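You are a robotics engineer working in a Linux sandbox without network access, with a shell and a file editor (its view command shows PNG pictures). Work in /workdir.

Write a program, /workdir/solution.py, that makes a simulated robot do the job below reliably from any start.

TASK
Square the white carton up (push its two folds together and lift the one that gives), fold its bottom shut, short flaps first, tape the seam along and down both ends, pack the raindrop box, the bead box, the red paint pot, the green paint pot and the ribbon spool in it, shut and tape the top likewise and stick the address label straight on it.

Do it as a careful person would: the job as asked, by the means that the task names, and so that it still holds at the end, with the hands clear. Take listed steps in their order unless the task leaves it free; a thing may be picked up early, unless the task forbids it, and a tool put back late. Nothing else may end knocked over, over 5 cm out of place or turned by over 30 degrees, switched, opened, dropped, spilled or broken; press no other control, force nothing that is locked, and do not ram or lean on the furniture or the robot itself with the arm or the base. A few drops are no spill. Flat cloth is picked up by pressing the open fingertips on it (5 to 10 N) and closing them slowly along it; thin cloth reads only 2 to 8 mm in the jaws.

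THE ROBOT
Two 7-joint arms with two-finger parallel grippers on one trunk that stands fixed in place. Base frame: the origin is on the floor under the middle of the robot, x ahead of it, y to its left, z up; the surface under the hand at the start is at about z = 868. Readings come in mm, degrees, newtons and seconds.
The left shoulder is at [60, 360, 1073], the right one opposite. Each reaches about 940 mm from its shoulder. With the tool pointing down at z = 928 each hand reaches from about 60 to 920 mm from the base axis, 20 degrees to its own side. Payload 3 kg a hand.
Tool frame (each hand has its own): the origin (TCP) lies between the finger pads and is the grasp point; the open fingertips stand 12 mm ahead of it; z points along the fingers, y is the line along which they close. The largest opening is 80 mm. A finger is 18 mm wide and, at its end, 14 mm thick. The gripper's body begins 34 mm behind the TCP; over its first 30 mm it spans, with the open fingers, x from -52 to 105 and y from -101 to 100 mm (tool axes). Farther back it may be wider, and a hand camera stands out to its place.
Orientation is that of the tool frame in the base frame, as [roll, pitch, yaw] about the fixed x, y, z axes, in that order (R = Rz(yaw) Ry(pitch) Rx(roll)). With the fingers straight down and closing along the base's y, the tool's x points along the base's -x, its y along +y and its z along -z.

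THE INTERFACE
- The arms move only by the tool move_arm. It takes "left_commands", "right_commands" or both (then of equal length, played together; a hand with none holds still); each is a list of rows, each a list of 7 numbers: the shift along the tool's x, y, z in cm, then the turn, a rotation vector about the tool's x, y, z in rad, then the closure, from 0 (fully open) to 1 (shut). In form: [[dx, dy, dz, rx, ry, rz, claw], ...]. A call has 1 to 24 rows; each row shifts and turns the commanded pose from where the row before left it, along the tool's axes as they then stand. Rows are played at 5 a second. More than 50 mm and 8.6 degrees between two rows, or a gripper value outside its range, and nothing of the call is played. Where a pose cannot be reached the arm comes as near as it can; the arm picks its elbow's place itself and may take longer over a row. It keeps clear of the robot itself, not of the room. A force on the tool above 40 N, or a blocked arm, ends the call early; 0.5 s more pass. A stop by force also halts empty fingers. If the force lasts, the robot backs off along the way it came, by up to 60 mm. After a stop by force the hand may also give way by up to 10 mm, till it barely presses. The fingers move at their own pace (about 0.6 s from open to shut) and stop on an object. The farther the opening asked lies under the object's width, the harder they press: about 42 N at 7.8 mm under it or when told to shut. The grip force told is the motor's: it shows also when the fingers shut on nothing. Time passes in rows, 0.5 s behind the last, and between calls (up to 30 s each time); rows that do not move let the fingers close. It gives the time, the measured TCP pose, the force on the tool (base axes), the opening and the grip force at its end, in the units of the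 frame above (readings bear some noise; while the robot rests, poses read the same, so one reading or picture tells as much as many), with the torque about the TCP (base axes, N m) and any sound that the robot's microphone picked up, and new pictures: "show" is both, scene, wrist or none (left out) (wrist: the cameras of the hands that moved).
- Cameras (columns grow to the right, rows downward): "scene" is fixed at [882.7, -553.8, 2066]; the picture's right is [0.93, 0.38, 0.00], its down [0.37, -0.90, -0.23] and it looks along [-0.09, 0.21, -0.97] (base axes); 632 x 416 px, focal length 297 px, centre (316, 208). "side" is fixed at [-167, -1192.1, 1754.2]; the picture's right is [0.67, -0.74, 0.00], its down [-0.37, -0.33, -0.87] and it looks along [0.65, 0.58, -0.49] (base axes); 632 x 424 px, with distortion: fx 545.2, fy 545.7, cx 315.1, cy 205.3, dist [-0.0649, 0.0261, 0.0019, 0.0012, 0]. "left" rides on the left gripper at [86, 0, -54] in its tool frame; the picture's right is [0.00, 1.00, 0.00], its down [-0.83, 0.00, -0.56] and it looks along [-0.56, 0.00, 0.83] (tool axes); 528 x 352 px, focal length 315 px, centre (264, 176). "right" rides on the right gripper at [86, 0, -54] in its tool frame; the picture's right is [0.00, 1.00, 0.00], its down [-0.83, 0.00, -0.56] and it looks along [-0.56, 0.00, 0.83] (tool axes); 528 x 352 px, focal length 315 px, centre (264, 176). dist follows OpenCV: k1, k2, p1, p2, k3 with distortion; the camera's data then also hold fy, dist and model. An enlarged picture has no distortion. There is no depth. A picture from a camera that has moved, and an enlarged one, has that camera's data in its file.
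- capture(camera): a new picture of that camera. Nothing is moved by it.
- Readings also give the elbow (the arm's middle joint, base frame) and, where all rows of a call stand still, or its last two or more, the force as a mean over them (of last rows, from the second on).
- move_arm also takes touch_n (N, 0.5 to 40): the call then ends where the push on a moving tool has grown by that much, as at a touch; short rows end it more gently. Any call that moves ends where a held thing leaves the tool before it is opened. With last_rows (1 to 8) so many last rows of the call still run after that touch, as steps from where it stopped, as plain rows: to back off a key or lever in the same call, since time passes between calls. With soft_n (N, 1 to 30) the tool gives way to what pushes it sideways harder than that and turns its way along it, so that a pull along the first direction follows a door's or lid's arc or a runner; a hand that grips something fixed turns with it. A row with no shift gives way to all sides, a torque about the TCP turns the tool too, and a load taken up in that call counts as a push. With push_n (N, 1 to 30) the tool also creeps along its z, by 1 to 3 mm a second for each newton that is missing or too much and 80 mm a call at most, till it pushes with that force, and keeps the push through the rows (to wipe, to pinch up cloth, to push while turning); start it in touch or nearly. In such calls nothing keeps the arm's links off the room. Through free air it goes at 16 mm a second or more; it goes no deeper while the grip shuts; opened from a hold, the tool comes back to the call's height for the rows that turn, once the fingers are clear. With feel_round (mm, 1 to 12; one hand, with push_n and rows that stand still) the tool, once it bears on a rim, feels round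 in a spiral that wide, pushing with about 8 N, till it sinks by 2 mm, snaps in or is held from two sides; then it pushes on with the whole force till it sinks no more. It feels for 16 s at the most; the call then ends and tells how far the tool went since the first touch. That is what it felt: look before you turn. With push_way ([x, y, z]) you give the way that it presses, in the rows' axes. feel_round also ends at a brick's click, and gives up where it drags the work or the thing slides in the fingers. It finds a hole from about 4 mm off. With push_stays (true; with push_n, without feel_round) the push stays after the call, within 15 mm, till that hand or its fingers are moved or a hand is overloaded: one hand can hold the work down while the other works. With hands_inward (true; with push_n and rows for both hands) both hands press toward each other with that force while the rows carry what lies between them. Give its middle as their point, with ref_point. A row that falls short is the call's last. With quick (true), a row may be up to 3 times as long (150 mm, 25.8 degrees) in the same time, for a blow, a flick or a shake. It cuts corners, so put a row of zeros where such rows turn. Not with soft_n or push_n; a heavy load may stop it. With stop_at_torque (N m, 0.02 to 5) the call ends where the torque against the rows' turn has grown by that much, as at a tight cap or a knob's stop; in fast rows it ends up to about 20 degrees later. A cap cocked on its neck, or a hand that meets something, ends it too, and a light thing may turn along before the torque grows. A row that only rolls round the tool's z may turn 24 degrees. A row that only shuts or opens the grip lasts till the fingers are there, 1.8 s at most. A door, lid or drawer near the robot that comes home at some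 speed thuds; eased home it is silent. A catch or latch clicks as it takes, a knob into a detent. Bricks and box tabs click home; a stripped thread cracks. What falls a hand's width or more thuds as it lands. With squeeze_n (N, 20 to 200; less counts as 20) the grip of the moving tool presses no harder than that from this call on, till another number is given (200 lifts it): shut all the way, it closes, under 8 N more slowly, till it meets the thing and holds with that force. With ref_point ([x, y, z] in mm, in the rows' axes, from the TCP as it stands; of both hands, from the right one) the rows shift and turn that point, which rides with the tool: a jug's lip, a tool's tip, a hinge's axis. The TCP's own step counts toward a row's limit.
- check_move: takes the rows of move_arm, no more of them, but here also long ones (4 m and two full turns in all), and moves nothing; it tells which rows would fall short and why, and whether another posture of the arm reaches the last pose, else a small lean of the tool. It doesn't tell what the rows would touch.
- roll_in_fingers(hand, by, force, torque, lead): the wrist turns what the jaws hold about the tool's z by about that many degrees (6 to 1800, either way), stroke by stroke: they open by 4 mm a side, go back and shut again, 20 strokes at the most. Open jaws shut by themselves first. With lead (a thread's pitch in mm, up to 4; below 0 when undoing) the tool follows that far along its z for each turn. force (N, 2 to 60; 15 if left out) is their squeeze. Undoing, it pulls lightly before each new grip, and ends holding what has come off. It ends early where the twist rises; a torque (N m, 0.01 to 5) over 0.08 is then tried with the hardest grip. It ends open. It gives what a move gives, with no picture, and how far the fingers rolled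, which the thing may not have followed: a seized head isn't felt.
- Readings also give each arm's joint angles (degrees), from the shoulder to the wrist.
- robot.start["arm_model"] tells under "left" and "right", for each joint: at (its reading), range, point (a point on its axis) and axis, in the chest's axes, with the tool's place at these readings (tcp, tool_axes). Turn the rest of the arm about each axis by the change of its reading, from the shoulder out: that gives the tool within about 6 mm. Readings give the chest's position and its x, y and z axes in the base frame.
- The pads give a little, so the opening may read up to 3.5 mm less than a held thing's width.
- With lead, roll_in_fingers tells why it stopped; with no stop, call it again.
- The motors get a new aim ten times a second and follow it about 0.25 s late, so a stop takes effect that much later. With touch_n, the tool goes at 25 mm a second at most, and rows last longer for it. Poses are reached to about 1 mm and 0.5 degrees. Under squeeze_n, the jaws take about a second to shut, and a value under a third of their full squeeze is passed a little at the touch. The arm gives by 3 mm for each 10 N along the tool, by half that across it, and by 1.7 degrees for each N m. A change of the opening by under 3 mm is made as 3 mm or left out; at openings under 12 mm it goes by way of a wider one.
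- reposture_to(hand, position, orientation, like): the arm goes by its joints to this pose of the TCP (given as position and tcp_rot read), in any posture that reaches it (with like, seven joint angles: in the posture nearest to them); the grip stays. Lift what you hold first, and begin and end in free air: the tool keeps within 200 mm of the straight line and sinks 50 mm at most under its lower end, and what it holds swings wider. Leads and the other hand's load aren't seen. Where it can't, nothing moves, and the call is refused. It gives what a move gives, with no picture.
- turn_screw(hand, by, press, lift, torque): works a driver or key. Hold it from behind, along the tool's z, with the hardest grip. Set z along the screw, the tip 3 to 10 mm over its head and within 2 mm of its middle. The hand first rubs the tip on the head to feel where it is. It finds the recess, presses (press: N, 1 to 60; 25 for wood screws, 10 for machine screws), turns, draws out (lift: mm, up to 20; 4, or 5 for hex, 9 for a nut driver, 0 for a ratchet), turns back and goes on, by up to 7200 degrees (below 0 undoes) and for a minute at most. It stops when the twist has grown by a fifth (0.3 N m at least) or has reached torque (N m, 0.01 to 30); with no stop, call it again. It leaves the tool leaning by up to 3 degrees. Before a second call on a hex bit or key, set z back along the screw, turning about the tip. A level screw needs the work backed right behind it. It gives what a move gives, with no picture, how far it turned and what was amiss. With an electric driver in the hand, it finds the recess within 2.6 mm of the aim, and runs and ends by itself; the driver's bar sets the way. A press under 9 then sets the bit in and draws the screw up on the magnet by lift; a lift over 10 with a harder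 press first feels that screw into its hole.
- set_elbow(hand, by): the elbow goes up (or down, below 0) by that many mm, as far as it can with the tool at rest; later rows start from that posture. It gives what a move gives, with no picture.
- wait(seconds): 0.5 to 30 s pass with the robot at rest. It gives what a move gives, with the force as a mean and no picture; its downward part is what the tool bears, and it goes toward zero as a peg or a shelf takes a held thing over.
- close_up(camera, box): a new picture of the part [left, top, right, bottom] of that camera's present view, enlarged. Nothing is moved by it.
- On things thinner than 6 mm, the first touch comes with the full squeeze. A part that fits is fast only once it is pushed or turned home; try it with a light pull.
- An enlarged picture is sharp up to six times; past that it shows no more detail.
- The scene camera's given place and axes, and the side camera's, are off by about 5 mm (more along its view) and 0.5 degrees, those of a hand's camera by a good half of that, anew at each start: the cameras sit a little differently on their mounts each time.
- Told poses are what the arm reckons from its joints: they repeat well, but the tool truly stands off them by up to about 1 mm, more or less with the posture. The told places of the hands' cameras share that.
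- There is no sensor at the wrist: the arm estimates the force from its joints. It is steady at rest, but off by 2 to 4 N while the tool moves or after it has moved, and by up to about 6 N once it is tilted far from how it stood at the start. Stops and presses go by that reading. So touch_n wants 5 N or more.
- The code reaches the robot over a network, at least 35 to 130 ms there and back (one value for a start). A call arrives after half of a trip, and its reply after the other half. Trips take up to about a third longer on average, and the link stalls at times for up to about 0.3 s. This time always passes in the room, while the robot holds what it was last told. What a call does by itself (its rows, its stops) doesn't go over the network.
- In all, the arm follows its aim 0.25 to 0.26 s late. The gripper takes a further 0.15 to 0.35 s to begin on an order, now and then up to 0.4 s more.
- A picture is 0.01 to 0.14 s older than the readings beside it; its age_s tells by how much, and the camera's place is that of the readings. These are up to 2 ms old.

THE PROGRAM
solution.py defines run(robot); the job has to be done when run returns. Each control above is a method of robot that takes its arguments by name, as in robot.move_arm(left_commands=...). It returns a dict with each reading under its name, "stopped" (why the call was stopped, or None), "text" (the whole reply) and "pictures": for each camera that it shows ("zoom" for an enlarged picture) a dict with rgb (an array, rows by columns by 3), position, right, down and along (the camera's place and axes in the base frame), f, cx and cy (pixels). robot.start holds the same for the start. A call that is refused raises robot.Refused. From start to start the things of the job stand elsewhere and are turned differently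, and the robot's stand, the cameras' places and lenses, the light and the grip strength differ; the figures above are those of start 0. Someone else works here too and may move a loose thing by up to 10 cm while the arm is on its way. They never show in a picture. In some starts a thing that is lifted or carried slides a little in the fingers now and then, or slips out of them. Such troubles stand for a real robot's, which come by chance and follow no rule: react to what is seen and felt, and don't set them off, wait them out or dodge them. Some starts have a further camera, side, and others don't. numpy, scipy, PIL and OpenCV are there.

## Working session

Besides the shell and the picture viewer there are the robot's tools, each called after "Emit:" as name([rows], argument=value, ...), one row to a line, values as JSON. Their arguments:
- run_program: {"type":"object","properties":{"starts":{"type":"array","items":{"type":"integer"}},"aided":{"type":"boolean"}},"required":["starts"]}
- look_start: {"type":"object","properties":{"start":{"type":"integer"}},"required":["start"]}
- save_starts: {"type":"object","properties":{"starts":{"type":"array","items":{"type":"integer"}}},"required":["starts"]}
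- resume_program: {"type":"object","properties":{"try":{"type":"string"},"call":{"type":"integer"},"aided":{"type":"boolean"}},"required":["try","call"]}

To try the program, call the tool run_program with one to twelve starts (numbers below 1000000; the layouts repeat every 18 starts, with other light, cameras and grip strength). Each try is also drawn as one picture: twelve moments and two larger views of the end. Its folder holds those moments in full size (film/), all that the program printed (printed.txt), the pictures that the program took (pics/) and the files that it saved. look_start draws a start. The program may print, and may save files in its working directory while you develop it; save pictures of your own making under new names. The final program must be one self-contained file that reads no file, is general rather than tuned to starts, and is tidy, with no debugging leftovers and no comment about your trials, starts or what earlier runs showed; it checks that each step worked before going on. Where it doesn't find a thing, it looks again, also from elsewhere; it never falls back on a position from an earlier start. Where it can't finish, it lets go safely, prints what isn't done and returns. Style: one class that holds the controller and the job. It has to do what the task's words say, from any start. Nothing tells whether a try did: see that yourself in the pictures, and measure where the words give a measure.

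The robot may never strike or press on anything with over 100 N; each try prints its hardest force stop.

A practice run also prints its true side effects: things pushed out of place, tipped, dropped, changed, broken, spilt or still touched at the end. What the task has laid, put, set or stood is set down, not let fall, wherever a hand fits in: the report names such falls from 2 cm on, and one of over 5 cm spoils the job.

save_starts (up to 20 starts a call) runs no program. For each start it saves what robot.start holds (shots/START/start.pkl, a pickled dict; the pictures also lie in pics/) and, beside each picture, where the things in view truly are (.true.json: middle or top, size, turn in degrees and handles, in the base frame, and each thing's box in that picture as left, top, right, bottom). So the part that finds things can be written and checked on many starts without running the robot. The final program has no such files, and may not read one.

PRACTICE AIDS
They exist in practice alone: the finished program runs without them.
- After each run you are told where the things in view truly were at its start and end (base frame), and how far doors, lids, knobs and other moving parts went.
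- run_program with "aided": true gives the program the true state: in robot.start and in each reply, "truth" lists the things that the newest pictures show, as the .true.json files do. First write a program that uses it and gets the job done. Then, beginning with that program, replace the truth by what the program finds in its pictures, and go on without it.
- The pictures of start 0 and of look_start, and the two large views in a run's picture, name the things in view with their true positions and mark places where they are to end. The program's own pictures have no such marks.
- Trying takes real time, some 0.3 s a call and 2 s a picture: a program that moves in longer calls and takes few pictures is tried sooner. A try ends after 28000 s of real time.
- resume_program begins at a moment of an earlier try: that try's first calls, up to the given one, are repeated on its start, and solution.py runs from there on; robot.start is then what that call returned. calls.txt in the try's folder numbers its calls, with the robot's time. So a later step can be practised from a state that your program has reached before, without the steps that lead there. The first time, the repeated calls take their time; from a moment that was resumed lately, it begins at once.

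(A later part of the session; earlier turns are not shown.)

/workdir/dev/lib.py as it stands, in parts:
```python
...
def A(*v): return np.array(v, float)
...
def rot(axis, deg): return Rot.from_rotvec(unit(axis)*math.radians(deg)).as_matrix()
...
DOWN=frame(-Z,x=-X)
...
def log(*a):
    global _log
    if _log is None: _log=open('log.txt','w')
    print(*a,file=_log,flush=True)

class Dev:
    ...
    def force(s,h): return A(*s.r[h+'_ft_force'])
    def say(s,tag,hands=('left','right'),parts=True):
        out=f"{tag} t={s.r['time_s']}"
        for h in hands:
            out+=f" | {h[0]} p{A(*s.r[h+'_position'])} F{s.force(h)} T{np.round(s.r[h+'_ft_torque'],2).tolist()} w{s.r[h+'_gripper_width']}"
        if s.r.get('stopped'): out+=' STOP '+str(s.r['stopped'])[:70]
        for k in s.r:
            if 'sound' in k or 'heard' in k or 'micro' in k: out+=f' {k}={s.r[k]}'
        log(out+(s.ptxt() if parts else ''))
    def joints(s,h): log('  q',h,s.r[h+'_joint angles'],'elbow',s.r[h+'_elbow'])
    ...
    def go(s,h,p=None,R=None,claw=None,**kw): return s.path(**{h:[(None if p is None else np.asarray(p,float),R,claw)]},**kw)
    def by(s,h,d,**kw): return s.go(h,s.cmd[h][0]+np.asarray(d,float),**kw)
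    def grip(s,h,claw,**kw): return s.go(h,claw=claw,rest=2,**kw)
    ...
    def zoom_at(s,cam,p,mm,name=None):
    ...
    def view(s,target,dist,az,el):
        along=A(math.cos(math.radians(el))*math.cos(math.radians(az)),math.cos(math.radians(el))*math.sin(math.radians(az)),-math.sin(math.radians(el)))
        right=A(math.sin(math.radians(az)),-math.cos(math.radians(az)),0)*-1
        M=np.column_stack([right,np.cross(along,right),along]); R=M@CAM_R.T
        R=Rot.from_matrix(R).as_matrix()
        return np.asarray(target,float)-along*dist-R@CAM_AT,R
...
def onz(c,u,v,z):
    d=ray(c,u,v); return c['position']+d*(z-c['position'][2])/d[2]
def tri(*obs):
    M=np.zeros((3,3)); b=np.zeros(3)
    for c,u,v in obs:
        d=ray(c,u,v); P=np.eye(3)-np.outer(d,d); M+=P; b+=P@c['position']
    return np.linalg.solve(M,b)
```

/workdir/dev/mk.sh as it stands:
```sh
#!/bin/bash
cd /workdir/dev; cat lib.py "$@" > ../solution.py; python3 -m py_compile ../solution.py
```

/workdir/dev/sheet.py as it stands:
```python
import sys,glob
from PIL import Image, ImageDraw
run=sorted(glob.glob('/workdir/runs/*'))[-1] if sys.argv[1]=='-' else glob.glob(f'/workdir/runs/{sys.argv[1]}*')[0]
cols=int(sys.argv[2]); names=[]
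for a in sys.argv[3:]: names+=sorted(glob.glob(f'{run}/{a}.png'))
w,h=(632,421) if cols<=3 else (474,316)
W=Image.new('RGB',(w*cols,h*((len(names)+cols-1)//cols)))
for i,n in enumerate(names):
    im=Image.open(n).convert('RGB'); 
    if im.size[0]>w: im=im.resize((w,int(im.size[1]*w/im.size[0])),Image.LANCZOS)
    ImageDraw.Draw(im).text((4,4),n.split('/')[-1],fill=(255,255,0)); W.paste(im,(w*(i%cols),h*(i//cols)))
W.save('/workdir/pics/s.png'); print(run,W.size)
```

```bash
cd /workdir/dev; ./L | sed 's/ w40.0//g'
```

```text
5 t=61.6 | r p[ 504.7 -502.3 1033.9] F[ 0.3 -0.8 -0.9] | C[505.0, -290.0, 870.0] y-90.0 t0 lw=65 bw=115
11 t=63.0 | r p[ 505.1 -519.1 1022.7] F[ 0. 1.4 -0.2] | C[505.0, -290.0, 870.0] y-90.0 t0 lw=60 bw=120
17 t=64.3 | r p[ 505.1 -534.4 1009.9] F[ 0.6 1.2 -0.7] | C[505.0, -290.0, 870.0] y-90.0 t0 lw=54 bw=126
23 t=65.7 | r p[ 504.4 -547.8 995.4] F[-0.5 1. -0.7] | C[505.0, -290.0, 870.0] y-90.0 t0 lw=49 bw=131
29 t=67.0 | r p[ 504.5 -560. 979.6] F[-1. 0.4 -1.8] | C[505.0, -288.0, 870.0] y-90.0 t0 lw=44 bw=136
35 t=68.4 | r p[ 505. -570.4 963.3] F[ 0.4 0.7 -0.3] | C[505.0, -285.0, 870.0] y-90.0 t0 lw=38 bw=142
41 t=69.7 | r p[ 504.8 -579.5 944.8] F[ 1. -0.1 -0.8] | C[505.0, -282.0, 870.0] y-90.0 t0 lw=31 bw=149
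47 t=71.1 | r p[ 504.8 -586.2 926.1] F[-0.6 0. -1.2] | C[505.0, -279.0, 870.0] y-90.0 t0 lw=25 bw=155
53 t=72.4 | r p[ 504.8 -591.1 907.1] F[ 0.2 0.1 -0.5] | C[505.0, -276.0, 870.0] y-90.0 t0 lw=19 bw=161
59 t=73.8 | r p[ 504.6 -593. 887.7] F[-0.3 0.6 -0.8] | C[505.0, -273.0, 870.0] y-90.0 t0 lw=13 bw=167
```

```bash
cd /workdir/dev
cat > e6.py <<'E'
def run(robot):
    d=Dev(robot)
    g=A(569,-716,897)
    for i,(t,dist,az,el,mm) in enumerate([(g,420,0,70,400),(g+rot(Z,10)@A(135,-30,0),230,10,75,110),(g+rot(Z,10)@A(135,-30,0),200,-70,45,110),(g+rot(Z,10)@A(-70,-20,0),250,-60,40,220)]):
        p,R=d.view(t,dist,az,el)
        d.by('right',[0,0,30]) if i else None
        d.go('right',p+A(0,0,30),R); d.go('right',p); d.say('v',['right'],0); d.zoom_at('right',t,mm,f'a{i}')
    log(d.truth['red tape gun'])
E
./mk.sh e6.py
```

```text
(no output)
```

Emit:
run_program(starts=[8], aided=true)

```text
start 8: the program ran to its end; ended at 16 s after 15 calls; force stops 0; side effects: none; picture: runs/014_start8/film.png
truly, at the start (base frame, mm): white carton middle [560.0, -280.0, 870.0], turned -90.0 degrees; raindrop box middle [450.0, 10.0, 884.0], turned -150.0 degrees; white carton inside top [520.0, -280.0, 971.0], turned -90.0 degrees; bead box middle [606.0, -15.0, 885.0], turned -148.0 degrees; red paint pot middle [426.0, 121.0, 890.0], turned 10.0 degrees; green paint pot middle [607.0, 82.0, 890.0], turned 20.0 degrees; ribbon spool middle [508.0, 117.0, 881.0], turned 32.0 degrees; address label middle [708.0, -50.0, 943.0], turned -90.0 degrees; white carton left bottom flap middle [468.0, -265.0, 877.0], turned to 0.0 degrees (shut 90.0, open 0.0); white carton back bottom flap middle [464.0, -480.0, 881.0], turned to 0.0 degrees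 (shut 90.0, open 0.0); white carton front bottom flap middle [464.0, -280.0, 870.0], turned to 0.0 degrees (shut 90.0, open 0.0); white carton left wall middle [560.0, -265.0, 877.0], turned to 2.0 degrees (shut 90.0, open 0.0); white carton back wall middle [560.0, -480.0, 881.0], turned to 178.0 degrees (shut 90.0, open 0.0); white carton left top flap middle [652.0, -265.0, 877.0], turned to 0.0 degrees (shut 90.0, open 0.0); white carton back top flap middle [656.0, -480.0, 881.0], turned to 0.0 degrees (shut 90.0, open 0.0); white carton front top flap middle [656.0, -280.0, 870.0], turned to 0.0 degrees (shut 90.0, open 0.0)
truly, at the end (base frame, mm): white carton middle [560.0, -280.0, 870.0], turned -90.0 degrees; raindrop box middle [450.0, 10.0, 884.0], turned -150.0 degrees; white carton inside top [520.0, -280.0, 971.0], turned -90.0 degrees; bead box middle [606.0, -15.0, 885.0], turned -148.0 degrees; red paint pot middle [426.0, 121.0, 890.0], turned 10.0 degrees; green paint pot middle [607.0, 82.0, 890.0], turned 20.0 degrees; ribbon spool middle [508.0, 117.0, 881.0], turned 32.0 degrees; address label middle [708.0, -50.0, 943.0], turned -90.0 degrees; red tape gun middle [569.0, -716.0, 897.0], turned 10.0 degrees; white carton back bottom flap middle [464.0, -480.0, 881.0], turned to 0.0 degrees (shut 90.0, open 0.0); white carton back wall middle [560.0, -480.0, 881.0], turned to 178.0 degrees (shut 90.0, open 0.0); white carton back top flap middle [656.0, -480.0, 881.0], turned to 0.0 degrees (shut 90.0, open 0.0); fourth bench drawer middle [556.0, -738.0, 695.0], slid to 0.0 (shut 0.0, open 360.0); label feeder middle [731.0, -50.0, 905.0], turned -90.0 degrees; carton leaflet middle [839.0, -800.0, 1001.0], turned -90.0 degrees; white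 carton front bottom flap middle [464.0, -280.0, 870.0], turned to 0.0 degrees (shut 90.0, open 0.0)
truly, parts that move: white carton left bottom flap turns from 90 (shut) to 0 (open) degrees: 0 at the start, 0 to 0 on the way, 0 at the end; white carton back bottom flap turns from 90 (shut) to 0 (open) degrees: 0 at the start, 0 to 0 on the way, 0 at the end; white carton front bottom flap turns from 90 (shut) to 0 (open) degrees: 0 at the start, 0 to 0 on the way, 0 at the end; white carton left wall turns from 90 (shut) to 0 (open) degrees: 2 at the start, 2 to 2 on the way, 2 at the end; white carton back wall turns from 90 (shut) to 0 (open) degrees: 178 at the start, 178 to 178 on the way, 178 at the end; white carton left top flap turns from 90 (shut) to 0 (open) degrees: 0 at the start, 0 to 0 on the way, 0 at the end; white carton back top flap turns from 90 (shut) to 0 (open) degrees: 0 at the start, 0 to 0 on the way, 0 at the end; white carton front top flap turns from 90 (shut) to 0 (open) degrees: 0 at the start, 0 to 0 on the way, 0 at the end
```

```bash
cd /workdir/dev; ./L | sed 's/ w40.0//g'; python3 sheet.py - 2 'a?'
```

```text
v t=3.3 | r p[ 495.9 -716.3 1218.7] F[-0.4 1. -0.5] w79.9
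 SHORT ['right hand out of reach, approached as far as the arm can: row 6 (row 6: the arm is stretched; short by 13.0 mm and 0.0 degrees)']
 SHORT ['right hand out of reach, approached as far as the arm can: row 1 (row 1: the arm is stretched; short by 29.0 mm and 0.0 degrees)']
v t=7.0 | r p[ 674.3 -719.2 1094.1] F[-0.1 0.2 -1.5] w79.9
 SHORT ['right hand out of reach, approached as far as the arm can: row 1 (row 1: the arm is stretched; short by 27.0 mm and 0.0 degrees)']
v t=11.4 | r p[ 691. -677.5 1002.1] F[1.9 1.1 0.2] w79.9
v t=15.5 | r p[ 456.7 -665.7 1028.5] F[ 1.1 0. -1.3] w79.9
{'name': 'red tape gun', 'centre': [569.0, -716.0, 897.0], 'size': [307.0, 125.0, 58.0], 'yaw': 10.0, 'tilt': 0, 'foot_top_z': [868.0, 926.0], 'handles': [[480.0, -749.0, 897.0]]}
/workdir/runs/014_start8 (1264, 842)
```

View /workdir/pics/s.png

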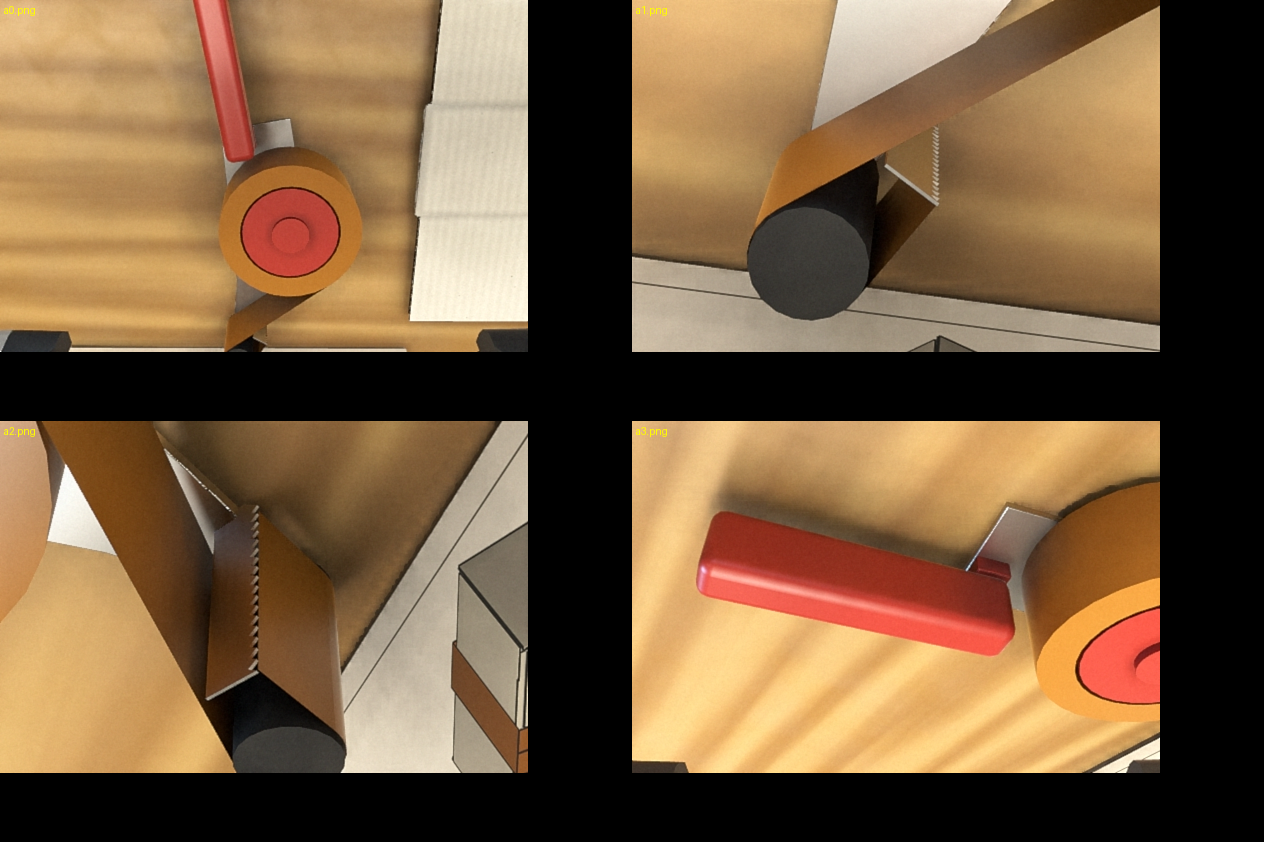

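```bash
cd /workdir/dev; cat > gunmeas.py <<'E'
from lib import *
from PIL import Image
g=A(569,-716,897); Rg=rot(Z,10)
L=lambda i: pickle.load(open(f'../runs/014_start8/a{i}.pkl','rb'))
def loc(p): return Rg.T@(p-g)
a0,a1,a2,a3=[L(i) for i in range(4)]
print('blade tip top',loc(tri((a1,937-632,203),(a2,257,670-421))))
print('blade root top',loc(tri((a1,886-632,166),(a2,207,698-421))))
print('blade tip bottom',loc(tri((a1,937-632,127),(a2,256,507-421))))
print('roller',loc(tri((a1,808-632,262),(a2,290,757-421))))
print('plate corner',loc(tri((a0,290,119),(a3,1008-632,506-421))))
for z in (922,924):
  print(z,'roller',[loc(onz(a1,u-632,v,z)) for u,v in((748,262),(869,262),(810,319),(808,206))])
print('roll',[loc(onz(a0,u,v,921)) for u,v in((219,232),(362,232),(291,296),(291,166))])
print('hub',[loc(onz(a0,u,v,922)) for u,v in((242,232),(339,232),(291,276),(291,188))])
z=json.load(open('../runs/002_start0/pics/002_zoom.json')); z={k:np.array(v) for k,v in z.items()}
g=A(719,-616,897)
o=loc(onz(z,362,184,922)); print('scene roll',o,'roller',loc(onz(z,501,316,922)))
print('handle',[loc(onz(z,u,v,912)) for u,v in((73,148),(66,178),(267,187),(260,220))])
print('plate',[loc(onz(z,u,v,870)) for u,v in((267,140),(246,223),(478,306),(470,245))])
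g=A(569,-716,897)
print('handle a3',[loc(onz(a3,u-632,v-421,912)) for u,v in((705,553),(697,590),(1012,618),(995,654))])
print('handle a0',[loc(onz(a0,u,v,912)) for u,v in((226,160),(254,158),(193,0),(228,0))])
E
python3 gunmeas.py
```

```text
blade tip top [131.5 -23.   25.1]
blade root top [123.6 -32.3  25.4]
blade tip bottom [130.9 -23.  -21.5]
roller [142.5 -48.   25.3]
plate corner [-36.8  23.6 -23.5]
922 roller [array([141.5, -59.4,  25. ]), array([142.2, -36.3,  25. ]), array([153.7, -48.2,  25. ]), array([130.5, -47.3,  25. ])]
924 roller [array([140.7, -59.1,  27. ]), array([141.4, -36.1,  27. ]), array([152.8, -48. ,  27. ]), array([129.7, -47.1,  27. ])]
roll [array([ 27.7, -40.7,  24. ]), array([45.5, 62.9, 24. ]), array([90.3,  3.1, 24. ]), array([-13.9,  19.4,  24. ])]
hub [array([ 30.1, -23.9,  25. ]), array([42.1, 46.2, 25. ]), array([72.4,  5.8, 25. ]), array([ 2. , 16.9, 25. ])]
scene roll [29.7 10.6 25. ] roller [133.4 -49.1  25. ]
handle [array([-157.9,   -6.6,   15. ]), array([-157.1,  -25.6,   15. ]), array([-30.3,  -4.1,  15. ]), array([-29.5, -24.9,  15. ])]
plate [array([-45.3,  24. , -27. ]), array([-45.4, -30.7, -27. ]), array([115.6, -49.8, -27. ]), array([101.9, -13.5, -27. ])]
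handle a3 [array([-146.3,   -2.2,   15. ]), array([-147. ,  -23.3,   15. ]), array([-29.9,   1.3,  15. ]), array([-24.8, -23.1,  15. ])]
handle a0 [array([-23.3, -25.9,  15. ]), array([-21.3,  -5.9,  15. ]), array([-134.3,  -25.8,   15. ]), array([-130.4,   -3.4,   15. ])]
```

```bash
cd /workdir/dev
cat > e7.py <<'E'
GRIP=A(-42,-15,0); ROLLER=A(142,-48,0)
def gunR(psi,inc):
    # pulled toward azimuth psi; inc = inclination of gun axis (90 = nose straight down)
    f=rot(Z,psi+180)@X; a=math.radians(inc)
    u=f*math.cos(a)-Z*math.sin(a); v=f*math.sin(a)+Z*math.cos(a)
    return np.column_stack([u,v,np.cross(u,v)])
def tool_for(roller,G): return roller+G@(GRIP-ROLLER), G@DOWN
def take_gun(d,g,yaw):
    G=rot(Z,yaw); p=g+G@GRIP
    d.go('right',p+A(0,0,100),G@DOWN,.4); d.go('right',p,mm=20); d.grip('right',1); d.say('grip',['right'],0); log(d.r['right_grip_force'])
    d.by('right',[0,0,150],mm=20); d.say('lifted',['right'],0)
def run(robot):
    d=Dev(robot)
    take_gun(d,A(569,-716,897),10)
    d.go('right',A(500,-600,1150)); 
    d.go('right',*tool_for(A(680,-430,960),gunR(180,45)),mm=30,deg=5); d.say('above',['right'],0); d.joints('right')
    d.zoom_at('side',A(620,-430,980),500,'a0'); log(d.truth['red tape gun'])
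    d.go('right',*tool_for(A(680,-430,903),gunR(180,45)),mm=15,rest=2); d.say('near',['right'],0)
    for z in (898,896,894,892,890,888,886):
        d.go('right',*tool_for(A(680,-430,z),gunR(180,45)),rest=2); d.say(f'z {z}',['right'],0)
    for x in (660,640,600,560):
        d.go('right',*tool_for(A(x,-430,886),gunR(180,45)),mm=8); d.say(f'x {x}',['right'])
    log(d.r['text'][-300:])
    d.zoom_at('side',A(600,-430,900),400,'a1'); d.zoom_at('scene',A(600,-430,900),400,'a2')
E
./mk.sh e7.py
```

```text
(no output)
```

Emit:
run_program(starts=[8], aided=true)

```text
start 8: the program ran to its end; ended at 31 s after 21 calls; force stops 0; side effects: order gun is still touched; picture: runs/015_start8/film.png
truly, at the start (base frame, mm): white carton middle [560.0, -280.0, 870.0], turned -90.0 degrees; raindrop box middle [450.0, 10.0, 884.0], turned -150.0 degrees; white carton inside top [520.0, -280.0, 971.0], turned -90.0 degrees; bead box middle [606.0, -15.0, 885.0], turned -148.0 degrees; red paint pot middle [426.0, 121.0, 890.0], turned 10.0 degrees; green paint pot middle [607.0, 82.0, 890.0], turned 20.0 degrees; ribbon spool middle [508.0, 117.0, 881.0], turned 32.0 degrees; address label middle [708.0, -50.0, 943.0], turned -90.0 degrees; white carton left bottom flap middle [468.0, -265.0, 877.0], turned to 0.0 degrees (shut 90.0, open 0.0); white carton back bottom flap middle [464.0, -480.0, 881.0], turned to 0.0 degrees (shut 90.0, open 0.0); white carton front bottom flap middle [464.0, -280.0, 870.0], turned to 0.0 degrees (shut 90.0, open 0.0); white carton left wall middle [560.0, -265.0, 877.0], turned to 2.0 degrees (shut 90.0, open 0.0); white carton back wall middle [560.0, -480.0, 881.0], turned to 178.0 degrees (shut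 90.0, open 0.0); white carton left top flap middle [652.0, -265.0, 877.0], turned to 0.0 degrees (shut 90.0, open 0.0); white carton back top flap middle [656.0, -480.0, 881.0], turned to 0.0 degrees (shut 90.0, open 0.0); white carton front top flap middle [656.0, -280.0, 870.0], turned to 0.0 degrees (shut 90.0, open 0.0)
truly, at the end (base frame, mm): white carton middle [560.0, -280.0, 874.0], turned -90.0 degrees; raindrop box middle [450.0, 10.0, 884.0], turned -150.0 degrees; white carton inside top [520.0, -284.0, 975.0], turned -90.0 degrees; bead box middle [606.0, -15.0, 885.0], turned -148.0 degrees; red paint pot middle [426.0, 121.0, 890.0], turned 10.0 degrees; green paint pot middle [607.0, 82.0, 890.0], turned 20.0 degrees; ribbon spool middle [508.0, 117.0, 881.0], turned 32.0 degrees; address label middle [708.0, -50.0, 943.0], turned -90.0 degrees; red tape gun middle [496.0, -431.0, 1026.0], turned 1.0 degrees; white carton back bottom flap middle [464.0, -480.0, 878.0], turned to 0.0 degrees (shut 90.0, open 0.0); white carton back wall middle [560.0, -480.0, 878.0], turned to 178.0 degrees (shut 90.0, open 0.0); white carton front bottom flap middle [464.0, -280.0, 874.0], turned to -0.0 degrees (shut 90.0, open 0.0); white carton left bottom flap middle [468.0, -265.0, 882.0], turned to 0.0 degrees (shut 90.0, open 0.0); white carton left wall middle [560.0, -265.0, 882.0], turned to 2.0 degrees (shut 90.0, open 0.0); white carton back top flap middle [656.0, -480.0, 877.0], turned to 0.3 degrees (shut 90.0, open 0.0); white carton front top flap middle [656.0, -280.0, 874.0], turned to -0.0 degrees (shut 90.0, open 0.0)
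truly, parts that move: white carton left bottom flap turns from 90 (shut) to 0 (open) degrees: 0 at the start, 0 to 0 on the way, 0 at the end; white carton back bottom flap turns from 90 (shut) to 0 (open) degrees: 0 at the start, 0 to 0 on the way, 0 at the end; white carton front bottom flap turns from 90 (shut) to 0 (open) degrees: 0 at the start, 0 to 0 on the way, -0 at the end; white carton left wall turns from 90 (shut) to 0 (open) degrees: 2 at the start, 2 to 2 on the way, 2 at the end; white carton back wall turns from 90 (shut) to 0 (open) degrees: 178 at the start, 178 to 178 on the way, 178 at the end; white carton left top flap turns from 90 (shut) to 0 (open) degrees: 0 at the start, 0 to 0 on the way, 0 at the end; white carton back top flap turns from 90 (shut) to 0 (open) degrees: 0 at the start, 0 to 0.4 on the way, 0.3 at the end; white carton front top flap turns from 90 (shut) to 0 (open) degrees: 0 at the start, 0 to 0 on the way, -0 at the end
```

```bash
cd /workdir/dev; ./L T; python3 sheet.py - 3 'a?'
```

```text
grip t=7.3 | r p[ 530.8 -737.8 897.1] F[ 1. -0.4 1.2] T[-0.08, 0.04, 0.05] w22.0
26.1
lifted t=9.5 | r p[ 530.3 -737.8 1047.8] F[ 1.6 0.9 -4.8] T[-0.15, 0.4, 0.21] w22.0
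above t=15.8 | r p[ 573.1 -430.7 1113.4] F[ 1. 1.2 -6.6] T[0.6, 0.06, 0.42] w22.0
 q right [-14.6, 19.2, -19.3, 110.1, 72.7, 119.3, 0.4] elbow [225.0, -430.8, 1346.0]
{'name': 'red tape gun', 'centre': [615.0, -431.0, 1096.0], 'size': [307.0, 125.0, 58.0], 'yaw': 1.0, 'tilt': 91, 'foot_top_z': [943.0, 1249.0], 'handles': [[537.0, -433.0, 1150.0]]}
near t=17.7 | r p[ 572.6 -430.3 1056.1] F[ 2. 0.6 -4.7] T[0.36, 0.05, 0.44] w22.0
z 898 t=18.9 | r p[ 572.6 -430.4 1051.3] F[ 2.7 1. -4.5] T[0.4, 0.04, 0.53] w22.0
z 896 t=20.0 | r p[ 572.5 -430.3 1049.4] F[ 1.7 0.7 -5.6] T[0.49, 0.08, 0.47] w22.0
z 894 t=21.2 | r p[ 572.8 -430.5 1047.6] F[ 2.2 0.3 -5. ] T[0.45, 0.01, 0.53] w22.0
z 892 t=22.3 | r p[ 573. -430.5 1046. ] F[ 2.3 0.7 -4.2] T[0.51, -0.12, 0.53] w22.0
z 890 t=23.5 | r p[ 572.8 -430.5 1044.8] F[ 1. 0.8 -0.7] T[0.58, -0.42, 0.44] w22.0
z 888 t=24.6 | r p[ 572.7 -430.6 1043.8] F[1.3 1. 1.4] T[0.65, -0.61, 0.55] w22.0
z 886 t=25.8 | r p[ 573.2 -430.6 1042.2] F[1.4 1.2 4.3] T[0.55, -0.87, 0.54] w22.0
x 660 t=26.9 | r p[ 553.4 -430.1 1041.3] F[1.9 2.4 1.7] T[0.53, -0.84, 0.34] w22.0 | C[560.0, -280.0, 874.0] y-90.0 t2 in[520.0, -284.0, 975.0] y-90.0 lw=2 bw=178
x 640 t=28.1 | r p[ 533.3 -430.2 1041.5] F[2.1 1.9 1.1] T[0.69, -0.85, 0.51] w22.0 | C[560.0, -280.0, 874.0] y-90.0 t2 in[520.0, -284.0, 975.0] y-90.0 lw=2 bw=178
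x 600 t=29.6 | r p[ 492.9 -429.7 1041.4] F[3.3 2.5 1.3] T[0.63, -0.88, 0.55] w22.0 | C[560.0, -280.0, 874.0] y-90.0 t2 in[520.0, -284.0, 975.0] y-90.0 lw=2 bw=178
x 560 t=31.1 | r p[ 452.8 -429.8 1041.4] F[2.2 2.4 2.1] T[0.7, -0.91, 0.45] w22.3 | C[560.0, -280.0, 874.0] y-90.0 t2 in[520.0, -284.0, 975.0] y-90.0 lw=2 bw=178

right_grip_force: 26.0
right_joint angles: [-14.6, 12.4, -24.9, 130.3, 60.2, 116.7, -17.4]
right_elbow: [188.0, -429.1, 1366.0]
right joints allow a turn about the tool's z of: [130.0, -190.0]
chest position: [-0.1, 0.1, 1072.9]
chest axes: [[1.0, 0.0, 0.0001], [0.0, 1.0, 0.0], [-0.0001, 0.0, 1.0]]
/workdir/runs/015_start8 (1896, 421)
```

View /workdir/pics/s.png

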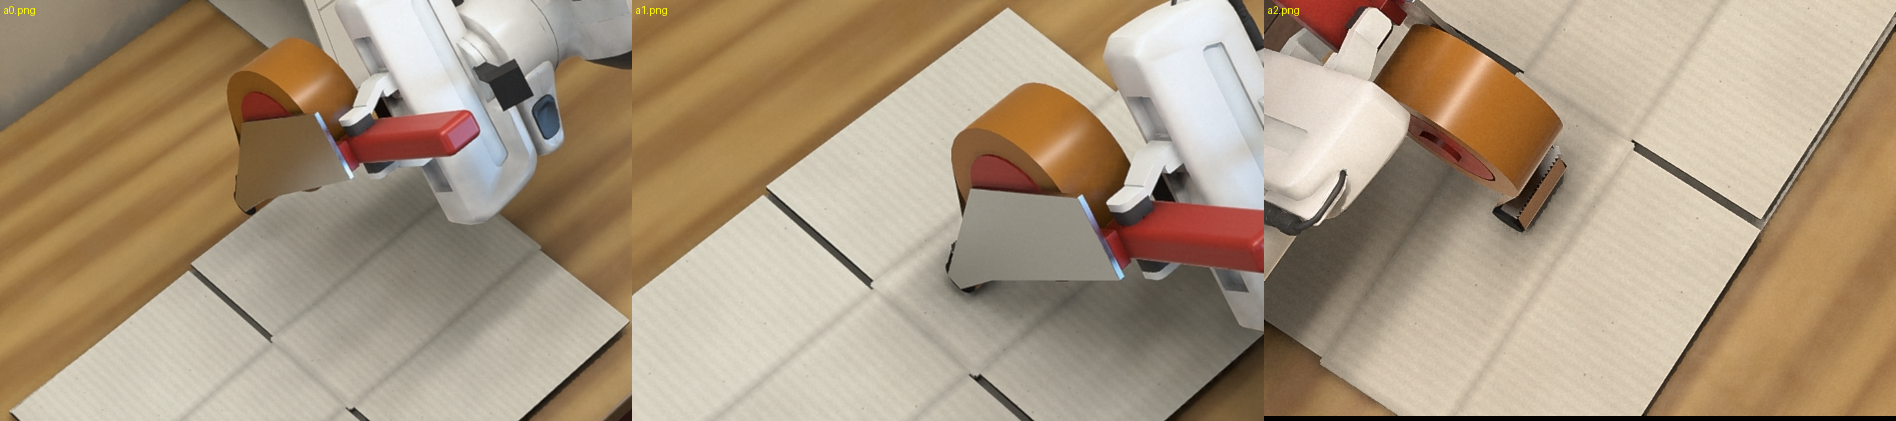

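```bash
cd /workdir/dev; sed -n '1,/^def run/p' e7.py | head -n -1 > gun.py; cat > e8.py <<'E'
def run(robot):
    d=Dev(robot)
    d.go('right',*tool_for(A(560,-430,930),gunR(180,45)),mm=15)
    for i,(inc,y,zs) in enumerate(((90,-500,886),(120,-430,886),(20,-360,880),(65,-290,884))):
        d.go('right',*tool_for(A(630,y,930),gunR(180,inc)),mm=25,deg=5,rest=2); f0=d.force('right')
        d.go('right',*tool_for(A(630,y,zs),gunR(180,inc)),mm=8,rest=5); log(inc,d.force('right')-f0,d.r['stopped'],[k for k in d.r if not k.startswith(('left','right','chest'))])
        d.go('right',*tool_for(A(550,y,zs),gunR(180,inc)),mm=6); log(inc,d.force('right')-f0,[k for k in d.r if not k.startswith(('left','right','chest'))])
        d.go('right',*tool_for(A(550,y,930),gunR(180,inc)),mm=8); d.say('up',['right'])
        d.zoom_at('side',A(590,y,900),300,f'a{i}')
E
./mk.sh gun.py e8.py
```

```text
(no output)
```

Emit:
resume_program(try="015_start8", call=21, aided=true)

```text
start 8: the program ran to its end; ended at 72 s after 22 calls; force stops 4, the hardest at 58 N; side effects: order gun is still touched; picture: runs/016_start8/film.png
truly, at the start (base frame, mm): white carton middle [560.0, -280.0, 870.0], turned -90.0 degrees; raindrop box middle [450.0, 10.0, 884.0], turned -150.0 degrees; white carton inside top [520.0, -280.0, 971.0], turned -90.0 degrees; bead box middle [606.0, -15.0, 885.0], turned -148.0 degrees; red paint pot middle [426.0, 121.0, 890.0], turned 10.0 degrees; green paint pot middle [607.0, 82.0, 890.0], turned 20.0 degrees; ribbon spool middle [508.0, 117.0, 881.0], turned 32.0 degrees; address label middle [708.0, -50.0, 943.0], turned -90.0 degrees; white carton left bottom flap middle [468.0, -265.0, 877.0], turned to 0.0 degrees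 (shut 90.0, open 0.0); white carton back bottom flap middle [464.0, -480.0, 881.0], turned to 0.0 degrees (shut 90.0, open 0.0); white carton front bottom flap middle [464.0, -280.0, 870.0], turned to 0.0 degrees (shut 90.0, open 0.0); white carton left wall middle [560.0, -265.0, 877.0], turned to 2.0 degrees (shut 90.0, open 0.0); white carton back wall middle [560.0, -480.0, 881.0], turned to 178.0 degrees (shut 90.0, open 0.0); white carton left top flap middle [652.0, -265.0, 877.0], turned to 0.0 degrees (shut 90.0, open 0.0); white carton back top flap middle [656.0, -480.0, 881.0], turned to 0.0 degrees (shut 90.0, open 0.0); white carton front top flap middle [656.0, -280.0, 870.0], turned to 0.0 degrees (shut 90.0, open 0.0)
truly, at the end (base frame, mm): white carton middle [498.0, -276.0, 870.0], turned -91.0 degrees; raindrop box middle [450.0, 10.0, 884.0], turned -150.0 degrees; white carton inside top [459.0, -275.0, 971.0], turned -91.0 degrees; bead box middle [606.0, -15.0, 885.0], turned -148.0 degrees; red paint pot middle [426.0, 121.0, 890.0], turned 10.0 degrees; green paint pot middle [607.0, 82.0, 890.0], turned 20.0 degrees; ribbon spool middle [508.0, 117.0, 881.0], turned 32.0 degrees; address label middle [708.0, -50.0, 943.0], turned -90.0 degrees; red tape gun middle [512.0, -291.0, 1085.0], turned 162.0 degrees; white carton left wall middle [499.0, -260.0, 877.0], turned to 2.0 degrees (shut 90.0, open 0.0); white carton left top flap middle [591.0, -263.0, 877.0], turned to -0.0 degrees (shut 90.0, open 0.0); white carton left bottom flap middle [406.0, -258.0, 877.0], turned to -0.1 degrees (shut 90.0, open 0.0); white carton front top flap middle [595.0, -278.0, 870.0], turned to 0.0 degrees (shut 90.0, open 0.0); white carton front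 bottom flap middle [402.0, -273.0, 870.0], turned to 0.3 degrees (shut 90.0, open 0.0); white carton back wall middle [494.0, -475.0, 881.0], turned to 178.0 degrees (shut 90.0, open 0.0); white carton back top flap middle [590.0, -478.0, 880.0], turned to 0.2 degrees (shut 90.0, open 0.0)
truly, parts that move: white carton left bottom flap turns from 90 (shut) to 0 (open) degrees: 0 at the start, -0.1 to 0 on the way, -0.1 at the end; white carton back bottom flap turns from 90 (shut) to 0 (open) degrees: 0 at the start, 0 to 0.1 on the way, 0.1 at the end; white carton front bottom flap turns from 90 (shut) to 0 (open) degrees: 0 at the start, 0 to 0.3 on the way, 0.3 at the end; white carton left wall turns from 90 (shut) to 0 (open) degrees: 2 at the start, 2 to 2 on the way, 2 at the end; white carton back wall turns from 90 (shut) to 0 (open) degrees: 178 at the start, 178 to 178 on the way, 178 at the end; white carton left top flap turns from 90 (shut) to 0 (open) degrees: 0 at the start, 0 to 0 on the way, -0 at the end; white carton back top flap turns from 90 (shut) to 0 (open) degrees: 0 at the start, 0 to 0.4 on the way, 0.2 at the end; white carton front top flap turns from 90 (shut) to 0 (open) degrees: 0 at the start, 0 to 0 on the way, 0 at the end
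```

```bash
cd /workdir/dev; ./L; python3 sheet.py - 4 'a?'
```

```text
90 [ 2.3 -0.5 20.1] None ['stopped', 'text', 'time_s', 'truth', 'pictures']
90 [ 2.6 -1.5 12. ] ['stopped', 'text', 'time_s', 'truth', 'pictures']
up t=43.2 | r p[ 584.9 -499.6 1107.8] F[ 1.8 1.9 -5.5] w22.0 | C[560.0, -280.0, 870.0] y-90.0 t0 bw=178 lw=2
120 [ 2.3 -0.7 7.7] None ['stopped', 'text', 'time_s', 'truth', 'pictures']
120 [ 4.6 -0.5 10.8] ['stopped', 'text', 'time_s', 'truth', 'pictures']
up t=53.8 | r p[ 671.7 -429.6 1062.6] F[ 1.3 1.3 -7. ] w22.0 | C[498.0, -276.0, 870.0] y-91.0 t0 bw=178 lw=2
20 [ 1.4 -0.3 -1.7] stopped in row 4 (right hand): the force on the tool passed its limit at 58 N (the readings are from after the stop); the commanded pose is now the measured one ['stopped', 'text', 'time_s', 'stops so far', 'st
20 [ 0.9 -0.5 -0.3] ['stopped', 'text', 'time_s', 'stops so far', 'stopped in row 5 (right hand)', 'truth', 'pictures']
up t=61.8 | r p[ 483. -374.8 1063.1] F[2. 1.2 1.3] w29.2 STOP stopped in row 6 (right hand): the force on the tool passed its limit | C[498.0, -276.0, 870.0] y-91.0 t0 bw=178 lw=2
65 [-0.8 -0.2 1.7] None ['stopped', 'text', 'time_s', 'stops so far', 'truth', 'pictures']
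65 [ 0.2 -0.8 1.2] ['stopped', 'text', 'time_s', 'stops so far', 'truth', 'pictures']
up t=72.0 | r p[ 502. -290.5 1110.3] F[ 0.4 2.4 -6.6] w27.4 | C[498.0, -276.0, 870.0] y-91.0 t0 bw=178 lw=2
/workdir/runs/016_start8 (1896, 316)
```

View /workdir/pics/s.png

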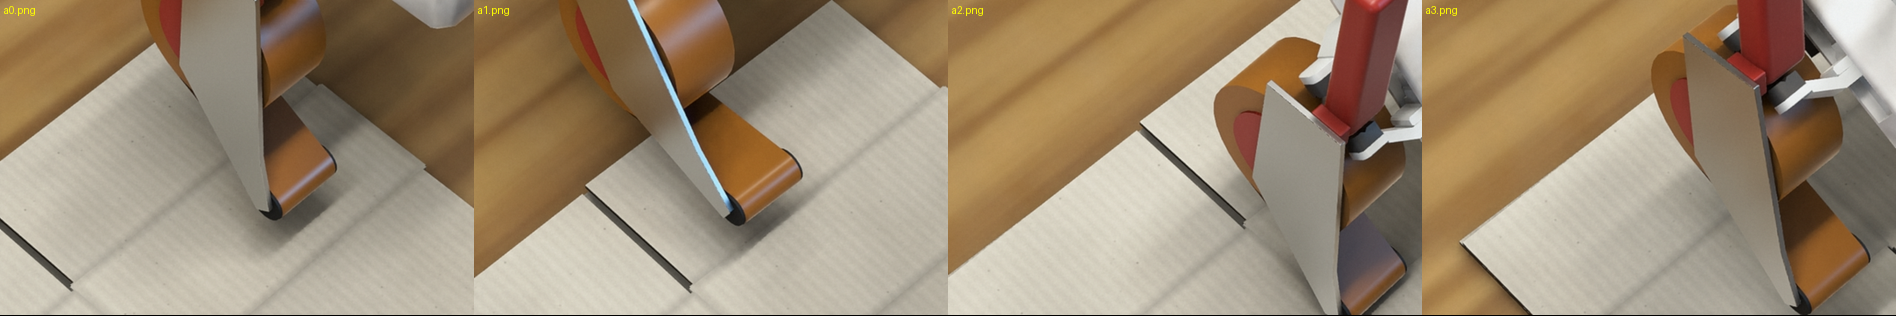

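```bash
cd /workdir/dev; cat > e8.py <<'E'
def run(robot):
    d=Dev(robot)
    d.go('right',*tool_for(A(560,-430,930),gunR(180,45)),mm=15)
    for i,(inc,y,zs,x0,x1) in enumerate(((45,-265,880,575,490),(90,-265,883,575,520),(115,-265,882,575,550))):
        d.go('right',*tool_for(A(x0,y,930),gunR(180,inc)),mm=25,deg=5,rest=2); f0=d.force('right')
        d.go('right',*tool_for(A(x0,y,zs),gunR(180,inc)),mm=8,rest=5); log(inc,d.force('right')-f0,d.r['stopped'])
        d.go('right',*tool_for(A(x1,y,zs),gunR(180,inc)),mm=6); log(inc,d.force('right')-f0,[k for k in d.r if not k.startswith(('left','right','chest'))])
        d.go('right',*tool_for(A(x1,y,910),gunR(180,inc)),mm=8); d.say('up',['right'])
        d.zoom_at('scene',A(x1+20,y,900),300,f'a{i}')
E
./mk.sh gun.py e8.py
```

```text
(no output)
```

Emit:
resume_program(try="015_start8", call=21, aided=true)

```text
start 8: the program ran to its end; ended at 61 s after 17 calls; force stops 0; side effects: order gun is still touched; picture: runs/017_start8/film.png
truly, at the start (base frame, mm): white carton middle [560.0, -280.0, 870.0], turned -90.0 degrees; raindrop box middle [450.0, 10.0, 884.0], turned -150.0 degrees; white carton inside top [520.0, -280.0, 971.0], turned -90.0 degrees; bead box middle [606.0, -15.0, 885.0], turned -148.0 degrees; red paint pot middle [426.0, 121.0, 890.0], turned 10.0 degrees; green paint pot middle [607.0, 82.0, 890.0], turned 20.0 degrees; ribbon spool middle [508.0, 117.0, 881.0], turned 32.0 degrees; address label middle [708.0, -50.0, 943.0], turned -90.0 degrees; white carton left bottom flap middle [468.0, -265.0, 877.0], turned to 0.0 degrees (shut 90.0, open 0.0); white carton back bottom flap middle [464.0, -480.0, 881.0], turned to 0.0 degrees (shut 90.0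, open 0.0); white carton front bottom flap middle [464.0, -280.0, 870.0], turned to 0.0 degrees (shut 90.0, open 0.0); white carton left wall middle [560.0, -265.0, 877.0], turned to 2.0 degrees (shut 90.0, open 0.0); white carton back wall middle [560.0, -480.0, 881.0], turned to 178.0 degrees (shut 90.0, open 0.0); white carton left top flap middle [652.0, -265.0, 877.0], turned to 0.0 degrees (shut 90.0, open 0.0); white carton back top flap middle [656.0, -480.0, 881.0], turned to 0.0 degrees (shut 90.0, open 0.0); white carton front top flap middle [656.0, -280.0, 870.0], turned to 0.0 degrees (shut 90.0, open 0.0)
truly, at the end (base frame, mm): white carton middle [560.0, -280.0, 870.0], turned -90.0 degrees; raindrop box middle [450.0, 10.0, 884.0], turned -150.0 degrees; white carton inside top [520.0, -280.0, 971.0], turned -90.0 degrees; bead box middle [606.0, -15.0, 885.0], turned -148.0 degrees; red paint pot middle [426.0, 121.0, 890.0], turned 10.0 degrees; green paint pot middle [607.0, 82.0, 890.0], turned 20.0 degrees; ribbon spool middle [508.0, 117.0, 881.0], turned 32.0 degrees; address label middle [708.0, -50.0, 943.0], turned -90.0 degrees; red tape gun middle [654.0, -267.0, 1007.0], turned -176.0 degrees; white carton left top flap middle [652.0, -265.0, 877.0], turned to 0.0 degrees (shut 90.0, open 0.0); white carton front top flap middle [656.0, -280.0, 870.0], turned to 0.0 degrees (shut 90.0, open 0.0); white carton left wall middle [560.0, -265.0, 877.0], turned to 2.0 degrees (shut 90.0, open 0.0); white carton left bottom flap middle [467.0, -265.0, 877.0], turned to 0.2 degrees (shut 90.0, open 0.0); white carton front bottom flap middle [463.0, -280.0, 870.0], turned to 0.0 degrees (shut 90.0, open 0.0); label feeder middle [731.0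, -50.0, 905.0], turned -90.0 degrees; white carton back top flap middle [656.0, -480.0, 880.0], turned to 0.3 degrees (shut 90.0, open 0.0)
truly, parts that move: white carton left bottom flap turns from 90 (shut) to 0 (open) degrees: 0 at the start, 0 to 0.3 on the way, 0.2 at the end; white carton back bottom flap turns from 90 (shut) to 0 (open) degrees: 0 at the start, 0 to 0 on the way, 0 at the end; white carton front bottom flap turns from 90 (shut) to 0 (open) degrees: 0 at the start, 0 to 0 on the way, 0 at the end; white carton left wall turns from 90 (shut) to 0 (open) degrees: 2 at the start, 2 to 2 on the way, 2 at the end; white carton back wall turns from 90 (shut) to 0 (open) degrees: 178 at the start, 178 to 178 on the way, 178 at the end; white carton left top flap turns from 90 (shut) to 0 (open) degrees: 0 at the start, 0 to 0 on the way, 0 at the end; white carton back top flap turns from 90 (shut) to 0 (open) degrees: 0 at the start, 0 to 0.3 on the way, 0.3 at the end; white carton front top flap turns from 90 (shut) to 0 (open) degrees: 0 at the start, 0 to 0 on the way, 0 at the end
```

```bash
cd /workdir/dev; ./L; python3 sheet.py - 4 'a?'
```

```text
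45 [-0.4 0.5 12.1] None
45 [ 1.8 -1.1 8.5] ['stopped', 'text', 'time_s', 'truth', 'pictures']
up t=42.8 | r p[ 383. -265.1 1061.6] F[ 2.5 1.1 -6.2] w22.0 | C[560.0, -280.0, 870.0] y-90.0 t0 bw=178 lw=2
90 [ 0.3 1. 11.7] None
90 [1.9 0.4 8. ] ['stopped', 'text', 'time_s', 'truth', 'pictures']
up t=52.6 | r p[ 553.6 -264.2 1087.7] F[ 1.8 1.8 -4.8] w22.0 | C[560.0, -280.0, 870.0] y-90.0 t0 bw=178 lw=2
115 [ 2.9 0.8 12.3] None
115 [4.9 1.8 9.1] ['stopped', 'text', 'time_s', 'truth', 'pictures']
up t=60.9 | r p[ 657.1 -263.7 1052.6] F[ 1.7 2.1 -7.2] w22.0 | C[560.0, -280.0, 870.0] y-90.0 t0 bw=178 lw=2
/workdir/runs/017_start8 (1896, 316)
```

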